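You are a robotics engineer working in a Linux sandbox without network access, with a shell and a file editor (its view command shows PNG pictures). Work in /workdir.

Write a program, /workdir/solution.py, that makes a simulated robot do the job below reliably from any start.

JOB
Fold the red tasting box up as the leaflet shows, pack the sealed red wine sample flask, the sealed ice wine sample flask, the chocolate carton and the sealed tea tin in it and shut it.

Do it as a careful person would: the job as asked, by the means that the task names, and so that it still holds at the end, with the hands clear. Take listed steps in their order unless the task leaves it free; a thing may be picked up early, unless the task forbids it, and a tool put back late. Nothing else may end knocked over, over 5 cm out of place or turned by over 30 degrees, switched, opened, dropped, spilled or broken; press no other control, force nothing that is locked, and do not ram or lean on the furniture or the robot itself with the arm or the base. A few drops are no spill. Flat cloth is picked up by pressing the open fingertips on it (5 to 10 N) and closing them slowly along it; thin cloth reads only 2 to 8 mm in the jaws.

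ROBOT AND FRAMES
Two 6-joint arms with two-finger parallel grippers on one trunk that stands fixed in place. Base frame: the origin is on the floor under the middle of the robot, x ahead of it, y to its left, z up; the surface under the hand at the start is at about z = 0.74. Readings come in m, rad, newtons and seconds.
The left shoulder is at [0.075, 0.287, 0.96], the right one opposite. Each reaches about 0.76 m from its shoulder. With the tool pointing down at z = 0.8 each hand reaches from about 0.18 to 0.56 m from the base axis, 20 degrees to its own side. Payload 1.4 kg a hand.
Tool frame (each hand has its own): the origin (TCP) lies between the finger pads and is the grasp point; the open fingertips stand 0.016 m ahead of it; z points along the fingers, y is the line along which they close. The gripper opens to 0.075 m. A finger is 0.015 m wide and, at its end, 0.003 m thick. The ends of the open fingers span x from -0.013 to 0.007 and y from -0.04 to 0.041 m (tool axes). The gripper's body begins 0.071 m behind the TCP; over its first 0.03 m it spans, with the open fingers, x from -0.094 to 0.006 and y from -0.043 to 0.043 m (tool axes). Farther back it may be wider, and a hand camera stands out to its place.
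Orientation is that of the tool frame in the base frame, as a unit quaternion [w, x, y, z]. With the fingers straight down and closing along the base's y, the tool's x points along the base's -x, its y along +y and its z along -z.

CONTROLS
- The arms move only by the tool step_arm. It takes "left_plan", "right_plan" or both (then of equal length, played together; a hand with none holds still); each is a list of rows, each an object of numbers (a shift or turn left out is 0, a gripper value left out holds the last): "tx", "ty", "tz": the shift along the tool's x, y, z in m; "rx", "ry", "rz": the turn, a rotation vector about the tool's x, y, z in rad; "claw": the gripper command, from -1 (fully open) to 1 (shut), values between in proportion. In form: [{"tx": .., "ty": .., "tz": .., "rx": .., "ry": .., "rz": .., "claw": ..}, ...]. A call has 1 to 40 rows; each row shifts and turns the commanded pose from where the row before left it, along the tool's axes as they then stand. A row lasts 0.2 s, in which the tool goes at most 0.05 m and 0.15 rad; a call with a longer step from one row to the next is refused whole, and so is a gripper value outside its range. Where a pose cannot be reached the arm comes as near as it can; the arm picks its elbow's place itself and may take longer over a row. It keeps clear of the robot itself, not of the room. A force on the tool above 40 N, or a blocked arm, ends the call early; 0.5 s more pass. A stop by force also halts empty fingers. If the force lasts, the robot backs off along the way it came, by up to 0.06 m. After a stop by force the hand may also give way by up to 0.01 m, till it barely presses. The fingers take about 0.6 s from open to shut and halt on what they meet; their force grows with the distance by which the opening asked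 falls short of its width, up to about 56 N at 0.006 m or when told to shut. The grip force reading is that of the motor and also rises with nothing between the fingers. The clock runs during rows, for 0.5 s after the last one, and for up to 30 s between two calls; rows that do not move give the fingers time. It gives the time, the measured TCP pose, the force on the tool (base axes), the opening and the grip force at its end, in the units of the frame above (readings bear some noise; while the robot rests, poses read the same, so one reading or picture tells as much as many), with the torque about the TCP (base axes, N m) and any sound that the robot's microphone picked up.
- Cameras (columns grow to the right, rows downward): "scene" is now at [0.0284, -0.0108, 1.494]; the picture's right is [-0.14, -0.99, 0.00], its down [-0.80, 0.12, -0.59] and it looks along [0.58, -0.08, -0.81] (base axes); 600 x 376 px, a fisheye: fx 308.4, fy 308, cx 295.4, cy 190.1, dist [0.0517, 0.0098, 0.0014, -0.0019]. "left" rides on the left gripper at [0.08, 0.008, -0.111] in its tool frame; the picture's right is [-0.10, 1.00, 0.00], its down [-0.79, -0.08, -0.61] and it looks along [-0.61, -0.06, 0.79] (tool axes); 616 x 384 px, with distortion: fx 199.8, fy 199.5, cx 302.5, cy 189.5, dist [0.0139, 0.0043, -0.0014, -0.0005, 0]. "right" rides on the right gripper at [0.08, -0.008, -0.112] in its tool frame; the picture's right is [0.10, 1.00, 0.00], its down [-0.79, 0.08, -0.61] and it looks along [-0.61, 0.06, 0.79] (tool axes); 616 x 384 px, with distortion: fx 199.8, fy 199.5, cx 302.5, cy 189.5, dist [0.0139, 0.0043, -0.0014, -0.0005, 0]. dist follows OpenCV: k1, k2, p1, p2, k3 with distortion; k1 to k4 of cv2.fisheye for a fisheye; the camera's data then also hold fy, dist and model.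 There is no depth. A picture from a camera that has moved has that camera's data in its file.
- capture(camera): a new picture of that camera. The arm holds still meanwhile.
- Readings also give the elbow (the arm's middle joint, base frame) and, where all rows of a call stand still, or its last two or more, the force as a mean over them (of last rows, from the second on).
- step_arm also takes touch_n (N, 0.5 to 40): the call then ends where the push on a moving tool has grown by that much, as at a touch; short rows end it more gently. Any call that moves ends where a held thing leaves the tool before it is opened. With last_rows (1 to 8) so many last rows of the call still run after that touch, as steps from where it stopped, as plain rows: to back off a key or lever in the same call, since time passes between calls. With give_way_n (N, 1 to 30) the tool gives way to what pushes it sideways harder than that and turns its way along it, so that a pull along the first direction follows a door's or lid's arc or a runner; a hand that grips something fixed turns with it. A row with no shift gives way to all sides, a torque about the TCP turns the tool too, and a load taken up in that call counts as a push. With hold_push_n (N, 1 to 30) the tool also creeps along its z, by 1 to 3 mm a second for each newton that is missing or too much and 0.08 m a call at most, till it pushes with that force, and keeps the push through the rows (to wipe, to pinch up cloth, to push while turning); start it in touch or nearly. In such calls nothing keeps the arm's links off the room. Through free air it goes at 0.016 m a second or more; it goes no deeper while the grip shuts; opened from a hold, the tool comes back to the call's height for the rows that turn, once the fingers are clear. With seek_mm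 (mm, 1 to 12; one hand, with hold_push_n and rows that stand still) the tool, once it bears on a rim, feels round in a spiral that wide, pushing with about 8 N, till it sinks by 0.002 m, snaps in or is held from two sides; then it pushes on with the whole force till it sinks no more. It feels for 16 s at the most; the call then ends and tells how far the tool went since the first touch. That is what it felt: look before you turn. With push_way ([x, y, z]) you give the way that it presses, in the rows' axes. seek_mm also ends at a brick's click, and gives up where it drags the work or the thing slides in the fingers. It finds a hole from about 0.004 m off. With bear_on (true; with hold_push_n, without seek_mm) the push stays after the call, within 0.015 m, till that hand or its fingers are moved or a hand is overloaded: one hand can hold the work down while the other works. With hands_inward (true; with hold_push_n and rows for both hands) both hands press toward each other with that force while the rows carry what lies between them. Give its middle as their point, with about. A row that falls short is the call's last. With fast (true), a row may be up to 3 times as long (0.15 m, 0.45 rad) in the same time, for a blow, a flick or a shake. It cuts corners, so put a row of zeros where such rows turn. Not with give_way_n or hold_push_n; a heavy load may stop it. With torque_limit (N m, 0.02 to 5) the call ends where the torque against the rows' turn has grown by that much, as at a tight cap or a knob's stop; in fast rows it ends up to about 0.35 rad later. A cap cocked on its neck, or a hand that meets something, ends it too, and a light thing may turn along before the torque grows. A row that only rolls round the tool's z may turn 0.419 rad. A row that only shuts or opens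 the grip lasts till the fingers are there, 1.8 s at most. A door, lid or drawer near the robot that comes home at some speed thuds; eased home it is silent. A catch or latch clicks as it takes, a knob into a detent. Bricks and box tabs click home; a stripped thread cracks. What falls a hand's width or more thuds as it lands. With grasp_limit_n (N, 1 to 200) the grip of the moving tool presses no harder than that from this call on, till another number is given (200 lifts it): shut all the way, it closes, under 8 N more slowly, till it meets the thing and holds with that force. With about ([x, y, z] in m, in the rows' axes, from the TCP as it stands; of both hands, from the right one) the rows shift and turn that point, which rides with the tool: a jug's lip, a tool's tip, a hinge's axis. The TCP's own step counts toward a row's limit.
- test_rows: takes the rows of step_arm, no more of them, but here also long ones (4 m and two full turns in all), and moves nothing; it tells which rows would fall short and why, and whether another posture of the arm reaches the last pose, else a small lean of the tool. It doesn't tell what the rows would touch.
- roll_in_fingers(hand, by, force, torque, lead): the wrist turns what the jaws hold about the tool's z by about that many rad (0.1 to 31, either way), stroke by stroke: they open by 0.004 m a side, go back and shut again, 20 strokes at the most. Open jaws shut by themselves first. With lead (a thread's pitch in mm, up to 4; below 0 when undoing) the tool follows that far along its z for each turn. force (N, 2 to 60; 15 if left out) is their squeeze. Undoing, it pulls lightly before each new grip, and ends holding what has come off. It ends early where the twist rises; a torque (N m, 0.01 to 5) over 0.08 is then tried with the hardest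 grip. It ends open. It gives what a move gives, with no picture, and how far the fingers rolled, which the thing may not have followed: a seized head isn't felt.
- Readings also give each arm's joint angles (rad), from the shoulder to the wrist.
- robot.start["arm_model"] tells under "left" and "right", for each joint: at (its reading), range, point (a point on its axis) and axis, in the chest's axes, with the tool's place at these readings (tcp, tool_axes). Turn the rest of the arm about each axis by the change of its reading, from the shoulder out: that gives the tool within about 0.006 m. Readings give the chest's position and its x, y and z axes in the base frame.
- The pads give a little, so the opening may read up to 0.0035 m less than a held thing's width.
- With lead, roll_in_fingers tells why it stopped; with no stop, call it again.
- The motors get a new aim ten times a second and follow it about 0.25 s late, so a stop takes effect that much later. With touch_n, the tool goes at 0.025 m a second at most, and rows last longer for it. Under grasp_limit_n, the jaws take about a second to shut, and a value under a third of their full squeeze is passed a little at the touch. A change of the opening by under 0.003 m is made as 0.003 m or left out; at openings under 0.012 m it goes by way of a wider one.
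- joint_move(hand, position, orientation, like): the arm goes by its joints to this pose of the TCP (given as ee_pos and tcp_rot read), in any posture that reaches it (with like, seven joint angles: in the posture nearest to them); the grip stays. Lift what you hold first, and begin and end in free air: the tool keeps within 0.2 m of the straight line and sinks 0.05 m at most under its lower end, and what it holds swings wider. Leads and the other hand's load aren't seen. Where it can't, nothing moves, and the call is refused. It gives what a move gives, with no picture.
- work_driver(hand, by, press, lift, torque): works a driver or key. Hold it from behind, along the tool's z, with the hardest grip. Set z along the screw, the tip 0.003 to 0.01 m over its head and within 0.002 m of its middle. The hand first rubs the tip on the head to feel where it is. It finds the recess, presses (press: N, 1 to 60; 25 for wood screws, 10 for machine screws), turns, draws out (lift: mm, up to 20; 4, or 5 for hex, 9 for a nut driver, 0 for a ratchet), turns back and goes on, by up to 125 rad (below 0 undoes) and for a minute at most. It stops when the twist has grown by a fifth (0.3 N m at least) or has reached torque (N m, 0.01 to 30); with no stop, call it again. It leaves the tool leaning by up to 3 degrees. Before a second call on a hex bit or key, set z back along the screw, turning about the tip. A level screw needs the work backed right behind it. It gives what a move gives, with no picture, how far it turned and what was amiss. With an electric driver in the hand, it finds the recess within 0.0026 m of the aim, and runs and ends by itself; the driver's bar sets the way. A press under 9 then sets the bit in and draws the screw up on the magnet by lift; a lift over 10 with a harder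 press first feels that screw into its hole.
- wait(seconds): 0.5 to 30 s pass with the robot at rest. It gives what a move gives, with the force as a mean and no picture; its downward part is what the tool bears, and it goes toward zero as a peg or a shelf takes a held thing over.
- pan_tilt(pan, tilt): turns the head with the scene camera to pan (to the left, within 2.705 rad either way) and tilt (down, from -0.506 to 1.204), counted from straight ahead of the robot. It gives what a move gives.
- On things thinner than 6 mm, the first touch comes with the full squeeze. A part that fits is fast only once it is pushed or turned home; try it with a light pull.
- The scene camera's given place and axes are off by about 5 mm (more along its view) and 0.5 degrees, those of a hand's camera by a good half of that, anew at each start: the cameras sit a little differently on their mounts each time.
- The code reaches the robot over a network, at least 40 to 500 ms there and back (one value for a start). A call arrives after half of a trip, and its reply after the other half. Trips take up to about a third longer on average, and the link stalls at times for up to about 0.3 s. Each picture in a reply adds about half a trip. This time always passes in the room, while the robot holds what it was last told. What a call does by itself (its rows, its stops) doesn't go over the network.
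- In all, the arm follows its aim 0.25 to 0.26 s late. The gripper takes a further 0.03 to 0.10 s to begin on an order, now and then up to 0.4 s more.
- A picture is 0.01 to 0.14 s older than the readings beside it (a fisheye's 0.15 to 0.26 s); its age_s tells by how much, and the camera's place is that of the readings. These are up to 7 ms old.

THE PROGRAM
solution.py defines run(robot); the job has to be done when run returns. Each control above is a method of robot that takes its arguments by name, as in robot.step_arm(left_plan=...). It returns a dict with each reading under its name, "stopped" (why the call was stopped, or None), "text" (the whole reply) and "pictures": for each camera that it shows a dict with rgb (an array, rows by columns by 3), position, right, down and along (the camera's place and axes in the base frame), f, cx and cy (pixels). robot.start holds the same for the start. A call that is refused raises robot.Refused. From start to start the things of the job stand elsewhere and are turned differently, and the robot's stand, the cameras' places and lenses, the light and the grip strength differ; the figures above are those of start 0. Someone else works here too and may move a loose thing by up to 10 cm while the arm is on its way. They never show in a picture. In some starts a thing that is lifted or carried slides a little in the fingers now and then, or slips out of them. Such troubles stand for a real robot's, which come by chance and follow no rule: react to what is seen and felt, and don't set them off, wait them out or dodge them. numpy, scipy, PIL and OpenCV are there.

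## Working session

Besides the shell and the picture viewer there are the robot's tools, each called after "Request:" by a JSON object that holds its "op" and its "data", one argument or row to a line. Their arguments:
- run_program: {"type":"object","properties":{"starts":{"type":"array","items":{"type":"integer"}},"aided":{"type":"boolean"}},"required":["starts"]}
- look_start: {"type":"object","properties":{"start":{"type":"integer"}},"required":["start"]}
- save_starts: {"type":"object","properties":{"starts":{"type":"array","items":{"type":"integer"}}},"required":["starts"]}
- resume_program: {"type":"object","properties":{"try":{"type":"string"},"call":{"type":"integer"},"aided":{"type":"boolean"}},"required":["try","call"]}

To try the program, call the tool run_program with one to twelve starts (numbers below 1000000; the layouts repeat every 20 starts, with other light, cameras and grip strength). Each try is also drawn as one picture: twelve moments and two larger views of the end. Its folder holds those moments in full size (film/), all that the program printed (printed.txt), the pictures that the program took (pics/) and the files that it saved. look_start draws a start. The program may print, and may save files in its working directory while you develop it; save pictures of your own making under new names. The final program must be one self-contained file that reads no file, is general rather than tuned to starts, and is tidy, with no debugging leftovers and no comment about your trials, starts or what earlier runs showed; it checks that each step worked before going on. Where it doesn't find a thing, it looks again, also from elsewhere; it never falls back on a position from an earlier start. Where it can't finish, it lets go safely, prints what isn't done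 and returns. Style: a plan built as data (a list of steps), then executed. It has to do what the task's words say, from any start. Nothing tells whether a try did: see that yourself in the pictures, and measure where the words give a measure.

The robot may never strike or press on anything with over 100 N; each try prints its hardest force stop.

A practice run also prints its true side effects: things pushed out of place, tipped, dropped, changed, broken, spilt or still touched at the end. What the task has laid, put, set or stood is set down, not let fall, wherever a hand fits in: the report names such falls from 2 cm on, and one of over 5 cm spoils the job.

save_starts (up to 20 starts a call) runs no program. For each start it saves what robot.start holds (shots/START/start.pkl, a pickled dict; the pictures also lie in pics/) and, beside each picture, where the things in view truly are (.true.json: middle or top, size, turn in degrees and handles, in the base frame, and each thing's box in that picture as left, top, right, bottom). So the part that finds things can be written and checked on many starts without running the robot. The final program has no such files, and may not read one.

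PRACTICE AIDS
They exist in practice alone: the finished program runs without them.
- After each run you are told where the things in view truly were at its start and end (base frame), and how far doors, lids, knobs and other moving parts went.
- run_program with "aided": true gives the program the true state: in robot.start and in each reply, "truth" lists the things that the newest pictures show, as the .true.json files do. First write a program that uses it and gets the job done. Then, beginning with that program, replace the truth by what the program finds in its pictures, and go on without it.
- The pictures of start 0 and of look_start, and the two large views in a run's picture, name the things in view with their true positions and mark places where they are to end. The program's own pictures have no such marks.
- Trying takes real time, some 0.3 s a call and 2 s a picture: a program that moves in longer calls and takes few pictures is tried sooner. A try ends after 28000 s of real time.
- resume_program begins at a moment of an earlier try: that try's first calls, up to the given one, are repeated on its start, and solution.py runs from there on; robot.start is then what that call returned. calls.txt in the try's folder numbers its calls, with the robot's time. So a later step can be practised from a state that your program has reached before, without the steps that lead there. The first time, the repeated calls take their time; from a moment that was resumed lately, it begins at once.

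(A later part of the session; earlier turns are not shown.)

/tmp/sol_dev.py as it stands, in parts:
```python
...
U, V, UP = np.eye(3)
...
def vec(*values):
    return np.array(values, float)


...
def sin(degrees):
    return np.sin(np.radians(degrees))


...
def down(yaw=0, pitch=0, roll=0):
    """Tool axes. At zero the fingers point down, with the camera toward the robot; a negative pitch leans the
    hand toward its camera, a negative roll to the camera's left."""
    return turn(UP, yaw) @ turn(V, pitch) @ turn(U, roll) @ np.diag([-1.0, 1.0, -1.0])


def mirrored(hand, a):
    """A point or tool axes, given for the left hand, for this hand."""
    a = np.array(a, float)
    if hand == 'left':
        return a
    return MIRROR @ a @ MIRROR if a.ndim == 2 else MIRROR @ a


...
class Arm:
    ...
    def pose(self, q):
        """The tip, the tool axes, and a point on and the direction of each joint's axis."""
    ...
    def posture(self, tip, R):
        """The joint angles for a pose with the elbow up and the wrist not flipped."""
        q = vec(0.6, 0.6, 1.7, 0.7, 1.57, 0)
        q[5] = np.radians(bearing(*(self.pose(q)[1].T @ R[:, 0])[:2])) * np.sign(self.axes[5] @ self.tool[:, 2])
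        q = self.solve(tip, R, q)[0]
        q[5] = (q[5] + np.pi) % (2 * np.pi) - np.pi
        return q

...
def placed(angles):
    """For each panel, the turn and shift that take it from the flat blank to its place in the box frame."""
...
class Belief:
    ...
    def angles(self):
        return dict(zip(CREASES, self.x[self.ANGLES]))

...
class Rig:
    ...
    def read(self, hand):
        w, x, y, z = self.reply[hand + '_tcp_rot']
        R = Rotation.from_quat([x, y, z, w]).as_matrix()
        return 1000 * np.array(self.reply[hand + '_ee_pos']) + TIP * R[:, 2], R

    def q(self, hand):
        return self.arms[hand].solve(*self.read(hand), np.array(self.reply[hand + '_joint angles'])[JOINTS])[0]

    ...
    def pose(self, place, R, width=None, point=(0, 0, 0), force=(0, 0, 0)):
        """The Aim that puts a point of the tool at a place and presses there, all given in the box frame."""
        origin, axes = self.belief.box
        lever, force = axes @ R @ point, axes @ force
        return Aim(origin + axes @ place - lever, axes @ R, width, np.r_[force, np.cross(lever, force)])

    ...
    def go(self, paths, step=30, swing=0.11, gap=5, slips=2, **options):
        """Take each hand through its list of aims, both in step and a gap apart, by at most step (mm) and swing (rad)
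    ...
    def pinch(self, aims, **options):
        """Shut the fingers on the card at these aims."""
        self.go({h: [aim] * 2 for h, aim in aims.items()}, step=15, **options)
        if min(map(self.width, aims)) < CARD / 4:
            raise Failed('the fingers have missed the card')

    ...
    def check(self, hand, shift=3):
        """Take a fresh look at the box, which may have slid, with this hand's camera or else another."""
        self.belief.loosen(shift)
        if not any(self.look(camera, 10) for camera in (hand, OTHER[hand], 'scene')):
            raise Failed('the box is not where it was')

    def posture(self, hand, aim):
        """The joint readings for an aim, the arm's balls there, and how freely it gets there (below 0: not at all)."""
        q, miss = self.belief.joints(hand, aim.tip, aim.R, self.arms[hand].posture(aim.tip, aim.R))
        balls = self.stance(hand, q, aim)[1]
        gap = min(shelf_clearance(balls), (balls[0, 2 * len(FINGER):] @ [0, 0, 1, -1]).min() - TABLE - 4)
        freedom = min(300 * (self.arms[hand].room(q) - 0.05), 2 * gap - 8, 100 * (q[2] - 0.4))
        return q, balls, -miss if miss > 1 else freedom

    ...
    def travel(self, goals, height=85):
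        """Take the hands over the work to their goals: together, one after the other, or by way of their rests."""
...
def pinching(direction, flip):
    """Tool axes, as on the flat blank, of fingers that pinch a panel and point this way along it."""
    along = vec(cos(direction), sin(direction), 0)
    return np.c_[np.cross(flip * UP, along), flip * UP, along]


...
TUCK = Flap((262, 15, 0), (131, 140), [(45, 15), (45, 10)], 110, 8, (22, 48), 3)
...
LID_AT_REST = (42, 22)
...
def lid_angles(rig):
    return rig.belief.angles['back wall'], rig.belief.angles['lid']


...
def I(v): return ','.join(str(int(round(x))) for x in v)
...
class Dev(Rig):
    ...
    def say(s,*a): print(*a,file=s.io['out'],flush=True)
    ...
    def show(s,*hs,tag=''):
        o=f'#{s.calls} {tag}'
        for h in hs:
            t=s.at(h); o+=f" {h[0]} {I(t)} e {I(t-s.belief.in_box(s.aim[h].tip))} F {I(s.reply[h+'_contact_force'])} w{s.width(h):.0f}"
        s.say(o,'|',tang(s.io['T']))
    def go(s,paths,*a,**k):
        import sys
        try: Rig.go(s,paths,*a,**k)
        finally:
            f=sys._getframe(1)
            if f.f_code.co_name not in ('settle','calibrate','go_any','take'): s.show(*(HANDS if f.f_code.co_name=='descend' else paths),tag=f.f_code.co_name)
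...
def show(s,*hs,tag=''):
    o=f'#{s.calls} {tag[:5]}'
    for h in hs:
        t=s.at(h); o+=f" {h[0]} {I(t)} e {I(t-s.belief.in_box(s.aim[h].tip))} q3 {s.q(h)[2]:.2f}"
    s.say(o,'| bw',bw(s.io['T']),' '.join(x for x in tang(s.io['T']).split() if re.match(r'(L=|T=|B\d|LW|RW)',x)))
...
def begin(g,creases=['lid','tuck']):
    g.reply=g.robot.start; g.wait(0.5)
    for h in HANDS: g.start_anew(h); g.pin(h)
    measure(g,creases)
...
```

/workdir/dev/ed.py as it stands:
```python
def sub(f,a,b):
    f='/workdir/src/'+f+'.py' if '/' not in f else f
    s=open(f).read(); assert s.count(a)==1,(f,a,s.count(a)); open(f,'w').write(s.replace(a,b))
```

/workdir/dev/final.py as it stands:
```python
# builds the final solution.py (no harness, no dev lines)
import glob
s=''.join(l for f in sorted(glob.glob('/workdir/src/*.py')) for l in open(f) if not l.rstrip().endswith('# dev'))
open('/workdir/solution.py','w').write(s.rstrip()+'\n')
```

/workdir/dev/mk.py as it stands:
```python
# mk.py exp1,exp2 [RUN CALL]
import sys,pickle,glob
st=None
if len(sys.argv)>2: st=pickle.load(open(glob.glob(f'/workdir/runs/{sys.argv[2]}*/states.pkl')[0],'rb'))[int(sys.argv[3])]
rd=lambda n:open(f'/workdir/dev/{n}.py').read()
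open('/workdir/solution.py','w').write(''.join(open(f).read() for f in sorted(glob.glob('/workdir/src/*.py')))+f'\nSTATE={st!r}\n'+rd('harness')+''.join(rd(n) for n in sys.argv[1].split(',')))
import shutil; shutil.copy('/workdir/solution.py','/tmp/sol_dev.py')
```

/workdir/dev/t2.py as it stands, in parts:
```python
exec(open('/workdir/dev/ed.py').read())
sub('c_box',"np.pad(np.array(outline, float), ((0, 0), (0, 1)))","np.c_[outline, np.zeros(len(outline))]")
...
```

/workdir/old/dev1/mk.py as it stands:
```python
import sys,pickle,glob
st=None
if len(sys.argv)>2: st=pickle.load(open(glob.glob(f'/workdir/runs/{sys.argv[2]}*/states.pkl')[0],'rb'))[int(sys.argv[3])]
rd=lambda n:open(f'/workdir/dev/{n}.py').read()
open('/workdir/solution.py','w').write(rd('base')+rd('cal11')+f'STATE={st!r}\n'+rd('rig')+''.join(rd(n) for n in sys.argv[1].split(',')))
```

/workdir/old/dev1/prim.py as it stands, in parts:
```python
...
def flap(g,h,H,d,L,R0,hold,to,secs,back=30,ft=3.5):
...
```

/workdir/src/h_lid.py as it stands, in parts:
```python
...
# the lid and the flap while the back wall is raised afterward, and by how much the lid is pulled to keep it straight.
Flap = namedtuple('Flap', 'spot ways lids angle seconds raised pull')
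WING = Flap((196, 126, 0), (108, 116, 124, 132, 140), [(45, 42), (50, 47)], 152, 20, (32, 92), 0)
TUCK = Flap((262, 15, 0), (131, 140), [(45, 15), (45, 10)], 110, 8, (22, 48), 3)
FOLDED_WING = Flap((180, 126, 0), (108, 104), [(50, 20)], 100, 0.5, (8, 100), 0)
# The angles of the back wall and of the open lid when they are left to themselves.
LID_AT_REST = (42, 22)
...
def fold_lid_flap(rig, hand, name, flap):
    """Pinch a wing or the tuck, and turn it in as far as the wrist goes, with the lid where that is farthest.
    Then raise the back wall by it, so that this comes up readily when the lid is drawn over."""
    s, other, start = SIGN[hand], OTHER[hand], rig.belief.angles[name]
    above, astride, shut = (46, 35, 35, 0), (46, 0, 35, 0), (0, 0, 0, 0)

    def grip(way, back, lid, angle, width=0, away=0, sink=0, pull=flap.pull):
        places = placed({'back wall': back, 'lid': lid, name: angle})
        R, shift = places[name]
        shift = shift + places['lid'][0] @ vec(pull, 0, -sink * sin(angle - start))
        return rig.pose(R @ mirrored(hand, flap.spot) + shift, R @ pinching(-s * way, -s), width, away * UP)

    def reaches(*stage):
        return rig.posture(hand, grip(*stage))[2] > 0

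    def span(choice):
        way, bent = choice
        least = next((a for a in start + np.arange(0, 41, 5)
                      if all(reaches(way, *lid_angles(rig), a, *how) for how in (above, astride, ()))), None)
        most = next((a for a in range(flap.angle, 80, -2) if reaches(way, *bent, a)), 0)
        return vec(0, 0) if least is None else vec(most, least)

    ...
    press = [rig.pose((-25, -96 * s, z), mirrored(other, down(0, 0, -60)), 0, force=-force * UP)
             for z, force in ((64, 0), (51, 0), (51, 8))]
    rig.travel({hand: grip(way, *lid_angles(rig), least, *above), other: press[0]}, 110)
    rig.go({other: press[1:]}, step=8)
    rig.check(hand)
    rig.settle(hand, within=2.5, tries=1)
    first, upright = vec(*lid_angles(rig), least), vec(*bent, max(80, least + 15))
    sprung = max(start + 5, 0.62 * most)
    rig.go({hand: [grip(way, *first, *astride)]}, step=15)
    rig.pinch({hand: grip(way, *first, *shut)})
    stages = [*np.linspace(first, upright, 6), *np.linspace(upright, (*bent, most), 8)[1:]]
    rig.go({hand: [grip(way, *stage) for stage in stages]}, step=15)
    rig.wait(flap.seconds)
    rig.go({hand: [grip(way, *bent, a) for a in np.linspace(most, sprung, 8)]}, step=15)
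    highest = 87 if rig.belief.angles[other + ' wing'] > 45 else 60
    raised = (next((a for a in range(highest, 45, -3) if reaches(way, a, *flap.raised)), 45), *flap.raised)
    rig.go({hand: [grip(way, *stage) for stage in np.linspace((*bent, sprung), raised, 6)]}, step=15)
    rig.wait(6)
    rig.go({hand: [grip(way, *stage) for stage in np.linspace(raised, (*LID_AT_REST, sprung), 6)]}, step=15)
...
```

Request:
{"op": "resume_program", "data": {
  "try": "057_start133",
  "call": 387,
  "aided": true
}}

```text
start 133: the program ran to its end; ended at 811 s after 24 calls; force stops 0; side effects: none; picture: runs/062_start133/film.png
truly, at the start (base frame, m): red tasting box middle [0.441, -0.067, 0.741], turned -57.0 degrees; sealed red wine sample flask middle [0.291, 0.151, 0.75], turned -84.0 degrees; red tasting box inside top [0.442, -0.066, 0.742], turned -57.0 degrees; sealed ice wine sample flask middle [0.463, 0.182, 0.75], turned -120.0 degrees; chocolate carton middle [0.388, -0.386, 0.75], turned -143.0 degrees; sealed tea tin middle [0.483, -0.329, 0.751], turned 63.0 degrees; red tasting box inner wall middle [0.318, -0.146, 0.741], turned to -0.0 degrees (shut 90.0, open 0.0); red tasting box wall top middle [0.341, -0.131, 0.741], turned to -0.0 degrees (shut 90.0, open 0.0); red tasting box front wall middle [0.365, -0.116, 0.741], turned to -0.0 degrees (shut 90.0, open 0.0); red tasting box right front ear middle [0.436, -0.227, 0.741], turned to -0.0 degrees (shut 90.0, open 0.0); red tasting box left front ear middle [0.293, -0.005, 0.741], turned to -0.0 degrees (shut 90.0, open 0.0); red tasting box left side middle [0.37, 0.044, 0.741], turned to 0.0 degrees (shut 90.0, open 0.0); red tasting box right side middle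 [0.513, -0.178, 0.741], turned to 0.0 degrees (shut 90.0, open 0.0); red tasting box left back ear middle [0.446, 0.093, 0.741], turned to 0.0 degrees (shut 90.0, open 0.0); red tasting box back wall middle [0.518, -0.018, 0.741], turned to -0.0 degrees (shut 90.0, open 0.0); red tasting box right back ear middle [0.588, -0.129, 0.741], turned to 0.0 degrees (shut 90.0, open 0.0)
truly, at the end (base frame, m): red tasting box middle [0.338, -0.003, 0.741], turned -92.0 degrees; sealed red wine sample flask middle [0.342, 0.068, 0.752], turned -94.0 degrees; red tasting box inside top [0.339, -0.003, 0.742], turned -92.0 degrees; sealed ice wine sample flask middle [0.343, 0.015, 0.752], turned -92.0 degrees; chocolate carton middle [0.317, -0.057, 0.752], turned -2.0 degrees; sealed tea tin middle [0.373, -0.048, 0.753], turned 61.0 degrees; red tasting box right side middle [0.334, -0.109, 0.767], turned to 89.3 degrees (shut 90.0, open 0.0); red tasting box left side middle [0.341, 0.104, 0.767], turned to 89.6 degrees (shut 90.0, open 0.0); red tasting box right front ear middle [0.273, -0.078, 0.767], turned to 89.6 degrees (shut 90.0, open 0.0); red tasting box left front ear middle [0.278, 0.076, 0.767], turned to 89.6 degrees (shut 90.0, open 0.0); red tasting box right lid wing middle [0.445, -0.108, 0.843], turned to 90.0 degrees (shut 90.0, open 0.0); red tasting box right back ear middle [0.399, -0.083, 0.767], turned to 86.6 degrees (shut 90.0, open 0.0); red tasting box left lid wing middle [0.452, 0.096, 0.843], turned to 90.7 degrees (shut 90.0, open 0.0); red tasting box left back ear middle [0.404, 0.074, 0.767], turned to 87.5 degrees (shut 90.0, open 0.0); red tasting box wall top middle [0.275, -0.001, 0.793], turned to 91.5 degrees (shut 90.0, open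 0.0); red tasting box inner wall middle [0.278, -0.001, 0.767], turned to 87.7 degrees (shut 90.0, open 0.0)
truly, parts that move: red tasting box inner wall turns from 90 (shut) to 0 (open) degrees: -0 at the start, -0 to 106.3 on the way, 87.7 at the end; red tasting box wall top turns from 90 (shut) to 0 (open) degrees: -0 at the start, -0 to 102.6 on the way, 91.5 at the end; red tasting box front wall turns from 90 (shut) to 0 (open) degrees: -0 at the start, -0 to 90.5 on the way, 89.5 at the end; red tasting box right front ear turns from 90 (shut) to 0 (open) degrees: -0 at the start, -5.5 to 150.6 on the way, 89.6 at the end; red tasting box left front ear turns from 90 (shut) to 0 (open) degrees: -0 at the start, -4.9 to 151 on the way, 89.6 at the end; red tasting box left side turns from 90 (shut) to 0 (open) degrees: 0 at the start, 0 to 140 on the way, 89.6 at the end; red tasting box right side turns from 90 (shut) to 0 (open) degrees: 0 at the start, 0 to 140.3 on the way, 89.3 at the end; red tasting box left back ear turns from 90 (shut) to 0 (open) degrees: 0 at the start, -4.8 to 149.6 on the way, 87.5 at the end
```

```bash
cd /workdir && python3 dev/final.py; grep -v ^OFF runs/062_start133/out.txt | cut -c1-170
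```

```text
#381 [lid,tuck] t=761 est BW=39 FW=89 IW=97 L=20 LBE=88 LFE=90 LS=91 LW=89 RBE=90 RFE=90 RS=90 RW=89 T=-4 WT=87 B344,-4,-1 | true FW=90 IW=88 LBE=88 LS=90 LW=91 RBE=86 RF
tuck 131 (45, 15) 110.0 26
#383 fold_ l -29,97,52 e -4,1,1 q3 2.30 | bw 40 L=19 LW=91 RW=90 T=-6 B338,-3,741,-2,0
#386 fold_ r 177,-17,143 e -6,-2,-10 q3 0.61 | bw 40 L=19 LW=91 RW=90 T=-6 B338,-3,741,-2,0
#387 pinch r 166,-17,155 e -3,-2,-7 q3 0.83 | bw 31 L=34 LW=91 RW=90 T=17 B338,-3,741,-2,0
#388 fold_ r 140,-21,146 e -1,-6,-3 q3 2.39 | bw 36 L=32 LW=91 RW=90 T=101 B338,-3,741,-2,0
#390 fold_ r 143,-20,150 e -6,-5,-14 q3 2.00 | bw 40 L=27 LW=91 RW=90 T=61 B338,-3,742,-2,0
#391 fold_ r 2,-20,167 e -3,-5,-13 q3 2.79 | bw 86 L=30 LW=91 RW=90 T=38 B338,-3,741,-2,0
#393 fold_ r 136,-21,154 e -6,-6,-11 q3 2.09 | bw 43 L=25 LW=91 RW=90 T=63 B338,-3,741,-2,0
#394 fold_ r 118,-51,176 e -5,-2,-11 q3 2.18 | bw 43 L=23 LW=91 RW=90 T=59 B338,-3,741,-2,0
-1,8,18,3,-1,-1
#398 [lid,tuck] t=811 est BW=42 FW=89 IW=99 L=24 LBE=88 LFE=90 LS=91 LW=88 RBE=90 RFE=90 RS=90 RW=88 T=59 WT=85 B344,-3,-1 | true IW=88 LBE=88 LFE=90 LS=90 LW=91 RBE=87 R
```

```bash
cd /workdir; cat > dev/e18.py <<'EOF'
def main(g):
    begin(g); rig=g; hand,other,s,name='right','left',-1,'tuck'; start=g.belief.angles[name]; way=131; least=25; bent=(45,15); most=110
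    def grip(back,lid,angle,width=0,away=0,sink=0,pull=PULL):
        places=placed({'back wall':back,'lid':lid,name:angle}); R,shift=places[name]
        shift=shift+places['lid'][0]@vec(pull,0,-sink*sin(angle-start))
        return rig.pose(R@mirrored(hand,TUCK.spot)+shift,R@pinching(-s*way,-s),width,away*UP)
    press=[rig.pose((-25,-96*s,z),mirrored(other,down(0,0,-60)),0,force=-f*UP) for z,f in ((64,0),(51,0),(51,8))]
    g.bias[hand]=np.array(BIAS)/1000
    rig.travel({hand:grip(*lid_angles(rig),least,46,35,35,0),other:press[0]},110); rig.go({other:press[1:]},step=8); rig.check(hand); g.show(hand); g.say(I(g.belief.place))
    first,upright=vec(*lid_angles(rig),least),vec(*bent,80)
    rig.go({hand:[grip(*first,46,0,35,0)]},step=15)
    if PRE: rig.go({hand:[grip(*first,26,0,8,0)]},step=15)
    rig.pinch({hand:grip(*first,0,0,0,0)})
    rig.go({hand:[grip(*st) for st in np.linspace(first,upright,6)]},step=15,swing=SWING)
    rig.go({hand:[grip(*st) for st in np.linspace(upright,(*bent,most),8)[1:]]},step=15)
    rig.go({hand:[grip(*bent,a) for a in np.linspace(most,68,8)]},step=15)
    rig.go({hand:[grip(*LID_AT_REST,68,24,a) for a in (0,0,0,45)]},step=15)
PULL,PRE,SWING,BIAS=3,0,0.11,(0,22,-32,20,1,-9)
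EOF
python3 dev/mk.py e17,e18 058_start133 374
```

```text
(no output)
```

Request:
{"op": "resume_program", "data": {
  "try": "057_start133",
  "call": 387,
  "aided": true
}}

```text
start 133: the program ran to its end; ended at 774 s after 12 calls; force stops 0; side effects: tasting box flap is still touched; tasting box left side is still touched; picture: runs/063_start133/film.png
truly, at the start (base frame, m): red tasting box middle [0.441, -0.067, 0.741], turned -57.0 degrees; sealed red wine sample flask middle [0.291, 0.151, 0.75], turned -84.0 degrees; red tasting box inside top [0.442, -0.066, 0.742], turned -57.0 degrees; sealed ice wine sample flask middle [0.463, 0.182, 0.75], turned -120.0 degrees; chocolate carton middle [0.388, -0.386, 0.75], turned -143.0 degrees; sealed tea tin middle [0.483, -0.329, 0.751], turned 63.0 degrees; red tasting box inner wall middle [0.318, -0.146, 0.741], turned to -0.0 degrees (shut 90.0, open 0.0); red tasting box wall top middle [0.341, -0.131, 0.741], turned to -0.0 degrees (shut 90.0, open 0.0); red tasting box front wall middle [0.365, -0.116, 0.741], turned to -0.0 degrees (shut 90.0, open 0.0); red tasting box right front ear middle [0.436, -0.227, 0.741], turned to -0.0 degrees (shut 90.0, open 0.0); red tasting box left front ear middle [0.293, -0.005, 0.741], turned to -0.0 degrees (shut 90.0, open 0.0); red tasting box left side middle [0.37, 0.044, 0.741], turned to 0.0 degrees (shut 90.0, open 0.0); red tasting box right side middle [0.513, -0.178, 0.741], turned to 0.0 degrees (shut 90.0, open 0.0); red tasting box left back ear middle [0.446, 0.093, 0.741], turned to 0.0 degrees (shut 90.0, open 0.0); red tasting box back wall middle [0.518, -0.018, 0.741], turned to -0.0 degrees (shut 90.0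, open 0.0); red tasting box right back ear middle [0.588, -0.129, 0.741], turned to 0.0 degrees (shut 90.0, open 0.0)
truly, at the end (base frame, m): red tasting box middle [0.338, -0.003, 0.741], turned -92.0 degrees; sealed red wine sample flask middle [0.342, 0.067, 0.752], turned -94.0 degrees; red tasting box inside top [0.339, -0.003, 0.742], turned -92.0 degrees; sealed ice wine sample flask middle [0.343, 0.014, 0.752], turned -92.0 degrees; chocolate carton middle [0.317, -0.057, 0.752], turned -2.0 degrees; sealed tea tin middle [0.373, -0.048, 0.753], turned 61.0 degrees; red tasting box lid flap middle [0.506, -0.009, 0.896], turned to 15.4 degrees (shut 90.0, open 0.0); red tasting box left side middle [0.341, 0.102, 0.767], turned to 90.5 degrees (shut 90.0, open 0.0); red tasting box left back ear middle [0.404, 0.073, 0.766], turned to 87.5 degrees (shut 90.0, open 0.0); red tasting box wall top middle [0.275, -0.001, 0.793], turned to 91.6 degrees (shut 90.0, open 0.0); red tasting box inner wall middle [0.278, -0.001, 0.767], turned to 87.6 degrees (shut 90.0, open 0.0); red tasting box front wall middle [0.273, -0.001, 0.767], turned to 89.5 degrees (shut 90.0, open 0.0); red tasting box lid middle [0.475, -0.008, 0.82], turned to 37.0 degrees (shut 90.0, open 0.0); red tasting box right lid wing middle [0.456, -0.11, 0.831], turned to 90.1 degrees (shut 90.0, open 0.0); red tasting box left lid wing middle [0.462, 0.095, 0.831], turned to 90.7 degrees (shut 90.0, open 0.0); red tasting box back wall middle [0.426, -0.006, 0.753], turned to 27.2 degrees (shut 90.0, open 0.0)
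truly, parts that move: red tasting box inner wall turns from 90 (shut) to 0 (open) degrees: -0 at the start, -0 to 87.6 on the way, 87.6 at the end; red tasting box wall top turns from 90 (shut) to 0 (open) degrees: -0 at the start, -0 to 91.6 on the way, 91.6 at the end; red tasting box front wall turns from 90 (shut) to 0 (open) degrees: -0 at the start, -0 to 89.5 on the way, 89.5 at the end; red tasting box right front ear turns from 90 (shut) to 0 (open) degrees: -0 at the start, -0 to 89.6 on the way, 89.6 at the end; red tasting box left front ear turns from 90 (shut) to 0 (open) degrees: -0 at the start, -0 to 89.6 on the way, 89.6 at the end; red tasting box left side turns from 90 (shut) to 0 (open) degrees: 0 at the start, 0 to 90.5 on the way, 90.5 at the end; red tasting box right side turns from 90 (shut) to 0 (open) degrees: 0 at the start, 0 to 89.3 on the way, 89.3 at the end; red tasting box left back ear turns from 90 (shut) to 0 (open) degrees: 0 at the start, 0 to 87.7 on the way, 87.5 at the end
```

```bash
cd /workdir; grep -v ^OFF runs/063_start133/out.txt | cut -c1-110
```

```text
#381 [lid,tuck] t=761 est BW=39 FW=89 IW=97 L=20 LBE=88 LFE=90 LS=91 LW=89 RBE=90 RFE=90 RS=90 RW=89 T=-4 WT=8
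#383 main l -30,96,52 e -5,0,1 q3 2.30 | bw 40 L=19 LW=91 RW=90 T=-6 B338,-3,741,-2,0
#384  r 175,-47,166 e 0,1,-9 q3 0.55 | bw 40 L=19 LW=91 RW=90 T=-6 B338,-3,741,-2,0
354,1,-1
#385 main r 180,-16,147 e -4,-1,-7 q3 0.33 | bw 40 L=19 LW=91 RW=90 T=-6 B338,-3,741,-2,0
#386 pinch r 179,-12,176 e 10,3,14 q3 0.65 | bw 27 L=37 LW=91 RW=90 T=15 B338,-3,741,-2,0
#386 File "solution.py", line 2019, in run / File "solution.py", line 2054, in main / File "solution.py", line
```

```bash
cd /workdir; tail -1 runs/063_start133/out.txt | rev | cut -c1-90 | rev; cat > /tmp/ed5.py <<'EOF'
exec(open('/workdir/dev/ed.py').read())
sub('h_lid',"""        return rig.posture(hand, grip(*stage))[2] > 0
""","""        q, _, freedom = rig.posture(hand, grip(*stage))
        return freedom > 0 and q[2] > BENT_ELBOW
""")
sub('h_lid',"""# The angles of the back wall and of the open lid when""","""# With its elbow straighter than this (rad), an arm strays too far to hold a flap without buckling the lid.
BENT_ELBOW = 0.72
# The angles of the back wall and of the open lid when""")
sub('h_lid',"""    above, astride, shut = (46, 35, 35, 0), (46, 0, 35, 0), (0, 0, 0, 0)
""","""    above, astride = (46, 35, flap.sink, 0), (46, 0, flap.sink, 0)
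""")
sub('h_lid',"""    rig.go({hand: [grip(way, *first, *astride)]}, step=15)
    rig.pinch({hand: grip(way, *first, *shut)})
    stages = [*np.linspace(first, upright, 6),""","""    nearer = first + flap.lead * vec(0.7, 0.3, -1)
    rig.go({hand: [grip(way, *first, *astride)]}, step=15)
    rig.go({hand: [grip(way, *nearer, 30, 0, flap.sink / 2, 0)]}, step=12)
    rig.pinch({hand: grip(way, *nearer, pull=0)})
    stages = [*np.linspace(nearer, upright, 6),""")
sub('h_lid',"raised pull')","raised pull sink lead')")
sub('h_lid',"(32, 92), 0)","(32, 92), 0, 35, 0)")
sub('h_lid',"(22, 48), 3)","(22, 48), 6, 15, 15)")
sub('h_lid',"(8, 100), 0)","(8, 100), 0, 0, 0)")
sub('h_lid',"np.arange(0, 41, 5)","np.arange(0, 51, 5)")
EOF
cp src/h_lid.py old/h_lid_059.py; python3 /tmp/ed5.py; python3 dev/mk.py e17 058_start133 374
```

```text
bash: rev: command not found
bash: rev: command not found
```

Request:
{"op": "resume_program", "data": {
  "try": "057_start133",
  "call": 387,
  "aided": true
}}

```text
start 133: the program ran to its end; ended at 813 s after 25 calls; force stops 0; side effects: none; picture: runs/064_start133/film.png
truly, at the start (base frame, m): red tasting box middle [0.441, -0.067, 0.741], turned -57.0 degrees; sealed red wine sample flask middle [0.291, 0.151, 0.75], turned -84.0 degrees; red tasting box inside top [0.442, -0.066, 0.742], turned -57.0 degrees; sealed ice wine sample flask middle [0.463, 0.182, 0.75], turned -120.0 degrees; chocolate carton middle [0.388, -0.386, 0.75], turned -143.0 degrees; sealed tea tin middle [0.483, -0.329, 0.751], turned 63.0 degrees; red tasting box inner wall middle [0.318, -0.146, 0.741], turned to -0.0 degrees (shut 90.0, open 0.0); red tasting box wall top middle [0.341, -0.131, 0.741], turned to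 -0.0 degrees (shut 90.0, open 0.0); red tasting box front wall middle [0.365, -0.116, 0.741], turned to -0.0 degrees (shut 90.0, open 0.0); red tasting box right front ear middle [0.436, -0.227, 0.741], turned to -0.0 degrees (shut 90.0, open 0.0); red tasting box left front ear middle [0.293, -0.005, 0.741], turned to -0.0 degrees (shut 90.0, open 0.0); red tasting box left side middle [0.37, 0.044, 0.741], turned to 0.0 degrees (shut 90.0, open 0.0); red tasting box right side middle [0.513, -0.178, 0.741], turned to 0.0 degrees (shut 90.0, open 0.0); red tasting box left back ear middle [0.446, 0.093, 0.741], turned to 0.0 degrees (shut 90.0, open 0.0); red tasting box back wall middle [0.518, -0.018, 0.741], turned to -0.0 degrees (shut 90.0, open 0.0); red tasting box right back ear middle [0.588, -0.129, 0.741], turned to 0.0 degrees (shut 90.0, open 0.0)
truly, at the end (base frame, m): red tasting box middle [0.338, -0.003, 0.741], turned -92.0 degrees; sealed red wine sample flask middle [0.342, 0.068, 0.752], turned -94.0 degrees; red tasting box inside top [0.339, -0.003, 0.742], turned -92.0 degrees; sealed ice wine sample flask middle [0.343, 0.015, 0.752], turned -92.0 degrees; chocolate carton middle [0.317, -0.057, 0.752], turned -2.0 degrees; sealed tea tin middle [0.373, -0.048, 0.753], turned 61.0 degrees; red tasting box left side middle [0.341, 0.103, 0.767], turned to 89.7 degrees (shut 90.0, open 0.0); red tasting box right side middle [0.334, -0.109, 0.767], turned to 89.3 degrees (shut 90.0, open 0.0); red tasting box left front ear middle [0.278, 0.076, 0.767], turned to 89.6 degrees (shut 90.0, open 0.0); red tasting box right front ear middle [0.273, -0.078, 0.767], turned to 89.6 degrees (shut 90.0, open 0.0); red tasting box right lid wing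 middle [0.45, -0.109, 0.842], turned to 90.0 degrees (shut 90.0, open 0.0); red tasting box right back ear middle [0.399, -0.083, 0.767], turned to 86.4 degrees (shut 90.0, open 0.0); red tasting box left back ear middle [0.404, 0.074, 0.767], turned to 87.5 degrees (shut 90.0, open 0.0); red tasting box left lid wing middle [0.456, 0.096, 0.842], turned to 90.7 degrees (shut 90.0, open 0.0); red tasting box wall top middle [0.275, -0.001, 0.793], turned to 91.5 degrees (shut 90.0, open 0.0); red tasting box inner wall middle [0.278, -0.001, 0.767], turned to 87.7 degrees (shut 90.0, open 0.0)
truly, parts that move: red tasting box inner wall turns from 90 (shut) to 0 (open) degrees: -0 at the start, -0 to 87.7 on the way, 87.7 at the end; red tasting box wall top turns from 90 (shut) to 0 (open) degrees: -0 at the start, -0 to 91.6 on the way, 91.5 at the end; red tasting box front wall turns from 90 (shut) to 0 (open) degrees: -0 at the start, -0 to 89.5 on the way, 89.5 at the end; red tasting box right front ear turns from 90 (shut) to 0 (open) degrees: -0 at the start, -0 to 89.6 on the way, 89.6 at the end; red tasting box left front ear turns from 90 (shut) to 0 (open) degrees: -0 at the start, -0 to 89.6 on the way, 89.6 at the end; red tasting box left side turns from 90 (shut) to 0 (open) degrees: 0 at the start, 0 to 90.7 on the way, 89.7 at the end; red tasting box right side turns from 90 (shut) to 0 (open) degrees: 0 at the start, 0 to 89.3 on the way, 89.3 at the end; red tasting box left back ear turns from 90 (shut) to 0 (open) degrees: 0 at the start, 0 to 89.3 on the way, 87.5 at the end
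```

```bash
cd /workdir; grep -v ^OFF runs/064_start133/out.txt | cut -c1-110
```

```text
#381 [lid,tuck] t=761 est BW=39 FW=89 IW=97 L=20 LBE=88 LFE=90 LS=91 LW=89 RBE=90 RFE=90 RS=90 RW=89 T=-5 WT=8
tuck 131 (45, 15) 110.0 25
#383 fold_ l -30,96,52 e -5,0,1 q3 2.30 | bw 40 L=19 LW=91 RW=90 T=-6 B338,-3,741,-2,0
#386 fold_ r 174,-16,161 e -1,-1,3 q3 0.74 | bw 40 L=19 LW=91 RW=90 T=-6 B338,-3,741,-2,0
#387 fold_ r 133,-17,171 e -2,-2,-10 q3 1.08 | bw 48 L=24 LW=91 RW=90 T=-5 B338,-3,741,-2,0
#388 pinch r 132,-17,174 e -1,-2,-7 q3 1.08 | bw 48 L=25 LW=91 RW=90 T=11 B338,-3,741,-2,0
#389 fold_ r 141,-16,144 e -1,-1,-8 q3 2.38 | bw 36 L=25 LW=91 RW=90 T=106 B338,-3,741,-2,0
#391 fold_ r 146,-17,157 e -5,-2,-9 q3 1.98 | bw 40 L=22 LW=91 RW=90 T=65 B338,-3,742,-2,0
#392 fold_ r 5,-16,177 e 0,-1,-5 q3 2.77 | bw 82 L=29 LW=91 RW=90 T=45 B338,-3,741,-2,0
#394 fold_ r 139,-19,160 e -4,-4,-8 q3 2.07 | bw 42 L=22 LW=91 RW=90 T=67 B338,-3,741,-2,0
#395 fold_ r 125,-50,187 e 2,-1,-2 q3 2.16 | bw 41 L=22 LW=91 RW=90 T=62 B338,-3,741,-2,0
-3,3,2,-2,-6,-2
#399 [lid,tuck] t=813 est BW=40 FW=89 IW=99 L=23 LBE=88 LFE=90 LS=91 LW=88 RBE=90 RFE=90 RS=90 RW=89 T=62 WT=8
```

```bash
cd /workdir && wc -l src/*.py && cat src/h_lid.py
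```

```text
   77 src/a_math.py
  119 src/b_arm.py
  125 src/c_box.py
  289 src/d_see.py
  129 src/d_things.py
  237 src/e_rig.py
  200 src/f_steps.py
  362 src/g_fold.py
  153 src/h_lid.py
  156 src/i_pack.py
  109 src/z_run.py
 1956 total
# ---------------------------------------------------------------- the lid

# How a flap of the lid is folded: where the left hand would pinch it, which ways the fingers may point along it, at
# which angles the back wall and the lid may be meanwhile, how far it is bent, for how many seconds, the angles of
# the lid and the flap while the back wall is raised afterward, and by how much the lid is pulled to keep it straight.
Flap = namedtuple('Flap', 'spot ways lids angle seconds raised pull sink lead')
WING = Flap((196, 126, 0), (108, 116, 124, 132, 140), [(45, 42), (50, 47)], 152, 20, (32, 92), 0, 35, 0)
TUCK = Flap((262, 15, 0), (131, 140), [(45, 15), (45, 10)], 110, 8, (22, 48), 6, 15, 15)
FOLDED_WING = Flap((180, 126, 0), (108, 104), [(50, 20)], 100, 0.5, (8, 100), 0, 0, 0)
# With its elbow straighter than this (rad), an arm strays too far to hold a flap without buckling the lid.
BENT_ELBOW = 0.72
# The angles of the back wall and of the open lid when they are left to themselves.
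LID_AT_REST = (42, 22)
# The way of the fingertip that pushes the tuck in and lowers it: u, z, the hand's lean, the grip's width, the push.
TUCKING = [(-63, 106, -1, 50, 0), (-57, 96, -10, 47, 0.6), (-50, 87, -15, 47, 1.2), (-44, 81, -16, 47, 1.7),
           (-47, 59, -17, 50, 1.3), (-53, 52, -14, 54, 0.9)]


def lid_angles(rig):
    return rig.belief.angles['back wall'], rig.belief.angles['lid']


def fold_lid_flap(rig, hand, name, flap):
    """Pinch a wing or the tuck, and turn it in as far as the wrist goes, with the lid where that is farthest.
    Then raise the back wall by it, so that this comes up readily when the lid is drawn over."""
    s, other, start = SIGN[hand], OTHER[hand], rig.belief.angles[name]
    above, astride = (46, 35, flap.sink, 0), (46, 0, flap.sink, 0)

    def grip(way, back, lid, angle, width=0, away=0, sink=0, pull=flap.pull):
        places = placed({'back wall': back, 'lid': lid, name: angle})
        R, shift = places[name]
        shift = shift + places['lid'][0] @ vec(pull, 0, -sink * sin(angle - start))
        return rig.pose(R @ mirrored(hand, flap.spot) + shift, R @ pinching(-s * way, -s), width, away * UP)

    def reaches(*stage):
        q, _, freedom = rig.posture(hand, grip(*stage))
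        return freedom > 0 and q[2] > BENT_ELBOW

    def span(choice):
        way, bent = choice
        least = next((a for a in start + np.arange(0, 51, 5)
                      if all(reaches(way, *lid_angles(rig), a, *how) for how in (above, astride, ()))), None)
        most = next((a for a in range(flap.angle, 80, -2) if reaches(way, *bent, a)), 0)
        return vec(0, 0) if least is None else vec(most, least)

    way, bent = max(((way, bent) for way in flap.ways for bent in flap.lids), key=lambda choice: span(choice) @ [4, -1])
    most, least = span((way, bent))
    if not most:
        raise OutOfReach(f'the {hand} hand cannot reach the {name}')
    rig.say(name, way, bent, most, round(least))  # dev
    press = [rig.pose((-25, -96 * s, z), mirrored(other, down(0, 0, -60)), 0, force=-force * UP)
             for z, force in ((64, 0), (51, 0), (51, 8))]
    rig.travel({hand: grip(way, *lid_angles(rig), least, *above), other: press[0]}, 110)
    rig.go({other: press[1:]}, step=8)
    rig.check(hand)
    rig.settle(hand, within=2.5, tries=1)
    first, upright = vec(*lid_angles(rig), least), vec(*bent, max(80, least + 15))
    sprung = max(start + 5, 0.62 * most)
    nearer = first + flap.lead * vec(0.7, 0.3, -1)
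    rig.go({hand: [grip(way, *first, *astride)]}, step=15)
    rig.go({hand: [grip(way, *nearer, 30, 0, flap.sink / 2, 0)]}, step=12)
    rig.pinch({hand: grip(way, *nearer, pull=0)})
    stages = [*np.linspace(nearer, upright, 6), *np.linspace(upright, (*bent, most), 8)[1:]]
    rig.go({hand: [grip(way, *stage) for stage in stages]}, step=15)
    rig.wait(flap.seconds)
    rig.go({hand: [grip(way, *bent, a) for a in np.linspace(most, sprung, 8)]}, step=15)
    highest = 87 if rig.belief.angles[other + ' wing'] > 45 else 60
    raised = (next((a for a in range(highest, 45, -3) if reaches(way, a, *flap.raised)), 45), *flap.raised)
    rig.go({hand: [grip(way, *stage) for stage in np.linspace((*bent, sprung), raised, 6)]}, step=15)
    rig.wait(6)
    rig.go({hand: [grip(way, *stage) for stage in np.linspace(raised, (*LID_AT_REST, sprung), 6)]}, step=15)
    rig.go({hand: [grip(way, *LID_AT_REST, sprung, 24, away) for away in (0, 0, 0, 45)]}, step=15)
    for crease, angle in zip(('back wall', 'lid', name), (*LID_AT_REST, sprung - 3)):
        rig.belief.expect(crease, angle, 6)


def spread_sides(rig):
    """Push both sides out as far as the ears let them go, to make room for the wings."""
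    def at(hand, v, z, push=0):
        return rig.pose(mirrored(hand, (-20, v, z)), mirrored(hand, down(20, 0, 3)), 0, force=push * SIGN[hand] * V)

    rig.travel({h: at(h, 91, 64) for h in HANDS})
    rig.check('left')
    stages = [(91, 40), (103, 40), (103, 40, 3), (103, 40, 3), (103, 40, 3), (103, 40), (91, 40), (91, 80)]
    rig.go({h: [at(h, *stage) for stage in stages] for h in HANDS}, step=10)


def ray(angle):
    return vec(cos(angle), 0, sin(angle))


class Fork:
    """A hand astride the lid's front crease, with the far finger for the lid and the near one for the tuck."""

    def __init__(self, rig, hand):
        self.rig, self.hand = rig, hand

    def near(self, u, z, lean, width, force=(0, 0, 0), finger=-1):
        """The near fingertip at a place, with the hand leaning away from the robot (below 0: toward it)."""
        R = mirrored(self.hand, down(-90, -28))
        return self.rig.pose((u, 10 * SIGN[self.hand], z), turn(V, lean) @ R, width,
                             finger * np.sign(R[0, 1]) * width / 2 * V, force)

    def far(self, u, z, lean, width=OPEN, force=(0, 0, 0)):
        return self.near(u, z, lean, width, force, 1)

    def on_lid(self, back, lid, lean, width=OPEN, off=(0, 0, 0)):
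        u, _, z = vec(66, 0, 1) + 52 * ray(back) + 121.2 * ray(back + lid) - 27 * ray(max(back + lid, 90 - lean)) + off
        return self.far(u, z, lean, width)


def shut_lid(rig, hand):
    """Draw the lid over. While the other hand backs the box, come down on the tuck, push it in and lower it behind
    the front wall. Then press the lid down, and leave straight upward, in case it springs open."""
    s, other, fork = SIGN[hand], OTHER[hand], Fork(rig, hand)

    def backing(u, z, force=0):
        R = turn(V, 16 - z / 7) @ mirrored(other, down(-97, -38))
        return rig.pose((u, (18 - 0.7 * z) * s, z), R, 0, force=-force * UP)

    lookout = rig.pose((-10, -200 * s, 130), mirrored(other, down(-75, -35)), OPEN)
    rig.travel({hand: fork.on_lid(*lid_angles(rig), -10, off=(18, 0, 72)), other: lookout}, 130)
    rig.check(hand)
    back, lid = lid_angles(rig)
    rig.go({hand: [fork.on_lid(back, lid, -10, off=18 * U)]}, step=20)
    rig.settle(hand, within=2.5, tries=1)
    stages = [(back, lid, -10), (max(back, 70), max(lid, 30), -5), (90, max(lid, 40), -5), (90, max(lid, 50), 3)]
    try:
        rig.descend(hand, [fork.on_lid(*stage) for stage in stages], 8)
        rig.belief.expect('back wall', 89, 3)
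        rig.belief.expect('lid', stages[-1][1] - 2, 5)
        rig.check(other, 4)
        rig.look(hand)
        rig.tell('drawn')  # dev
        if rig.belief.angles['back wall'] < 84 or sum(lid_angles(rig)) < 132:
            raise Failed('the lid does not come over freely')
        rig.go({other: [backing(130, 100), backing(110, 30), backing(84, 10)]}, step=20)
        rig.settle(*HANDS, within=2.5, tries=1)
        rig.go({other: [backing(62, 9), backing(62, 9), backing(62, 2), backing(62, 2, 8)]}, step=5)
        rig.descend(hand, [fork.on_lid(90, 58, 15, width) for width in (OPEN, 50, 50, 50)], 8)
        rig.descend(hand, [fork.near(u, z, lean, width, push * U) for u, z, lean, width, push in TUCKING], 5)
        rig.descend(hand, [fork.far(-9, 59, 0), fork.far(-11, 54, 1), fork.far(-11, 54, 1, force=-UP)], 4)
        rig.wait(12)
    finally:
        for crease, angle in zip(('back wall', 'lid'), LID_AT_REST):
            rig.belief.expect(crease, angle + 6, 7)
        if rig.at(other)[2] < 50:
            rig.go({other: [backing(75, 8), backing(110, 30), backing(130, 100), lookout]}, step=20)
        rig.go({hand: [rig.lifted(hand, rig.aim[hand], 205)]}, step=15)
    for crease in ('back wall', 'lid', 'tuck'):
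        rig.belief.expect(crease, 90, 4)
```

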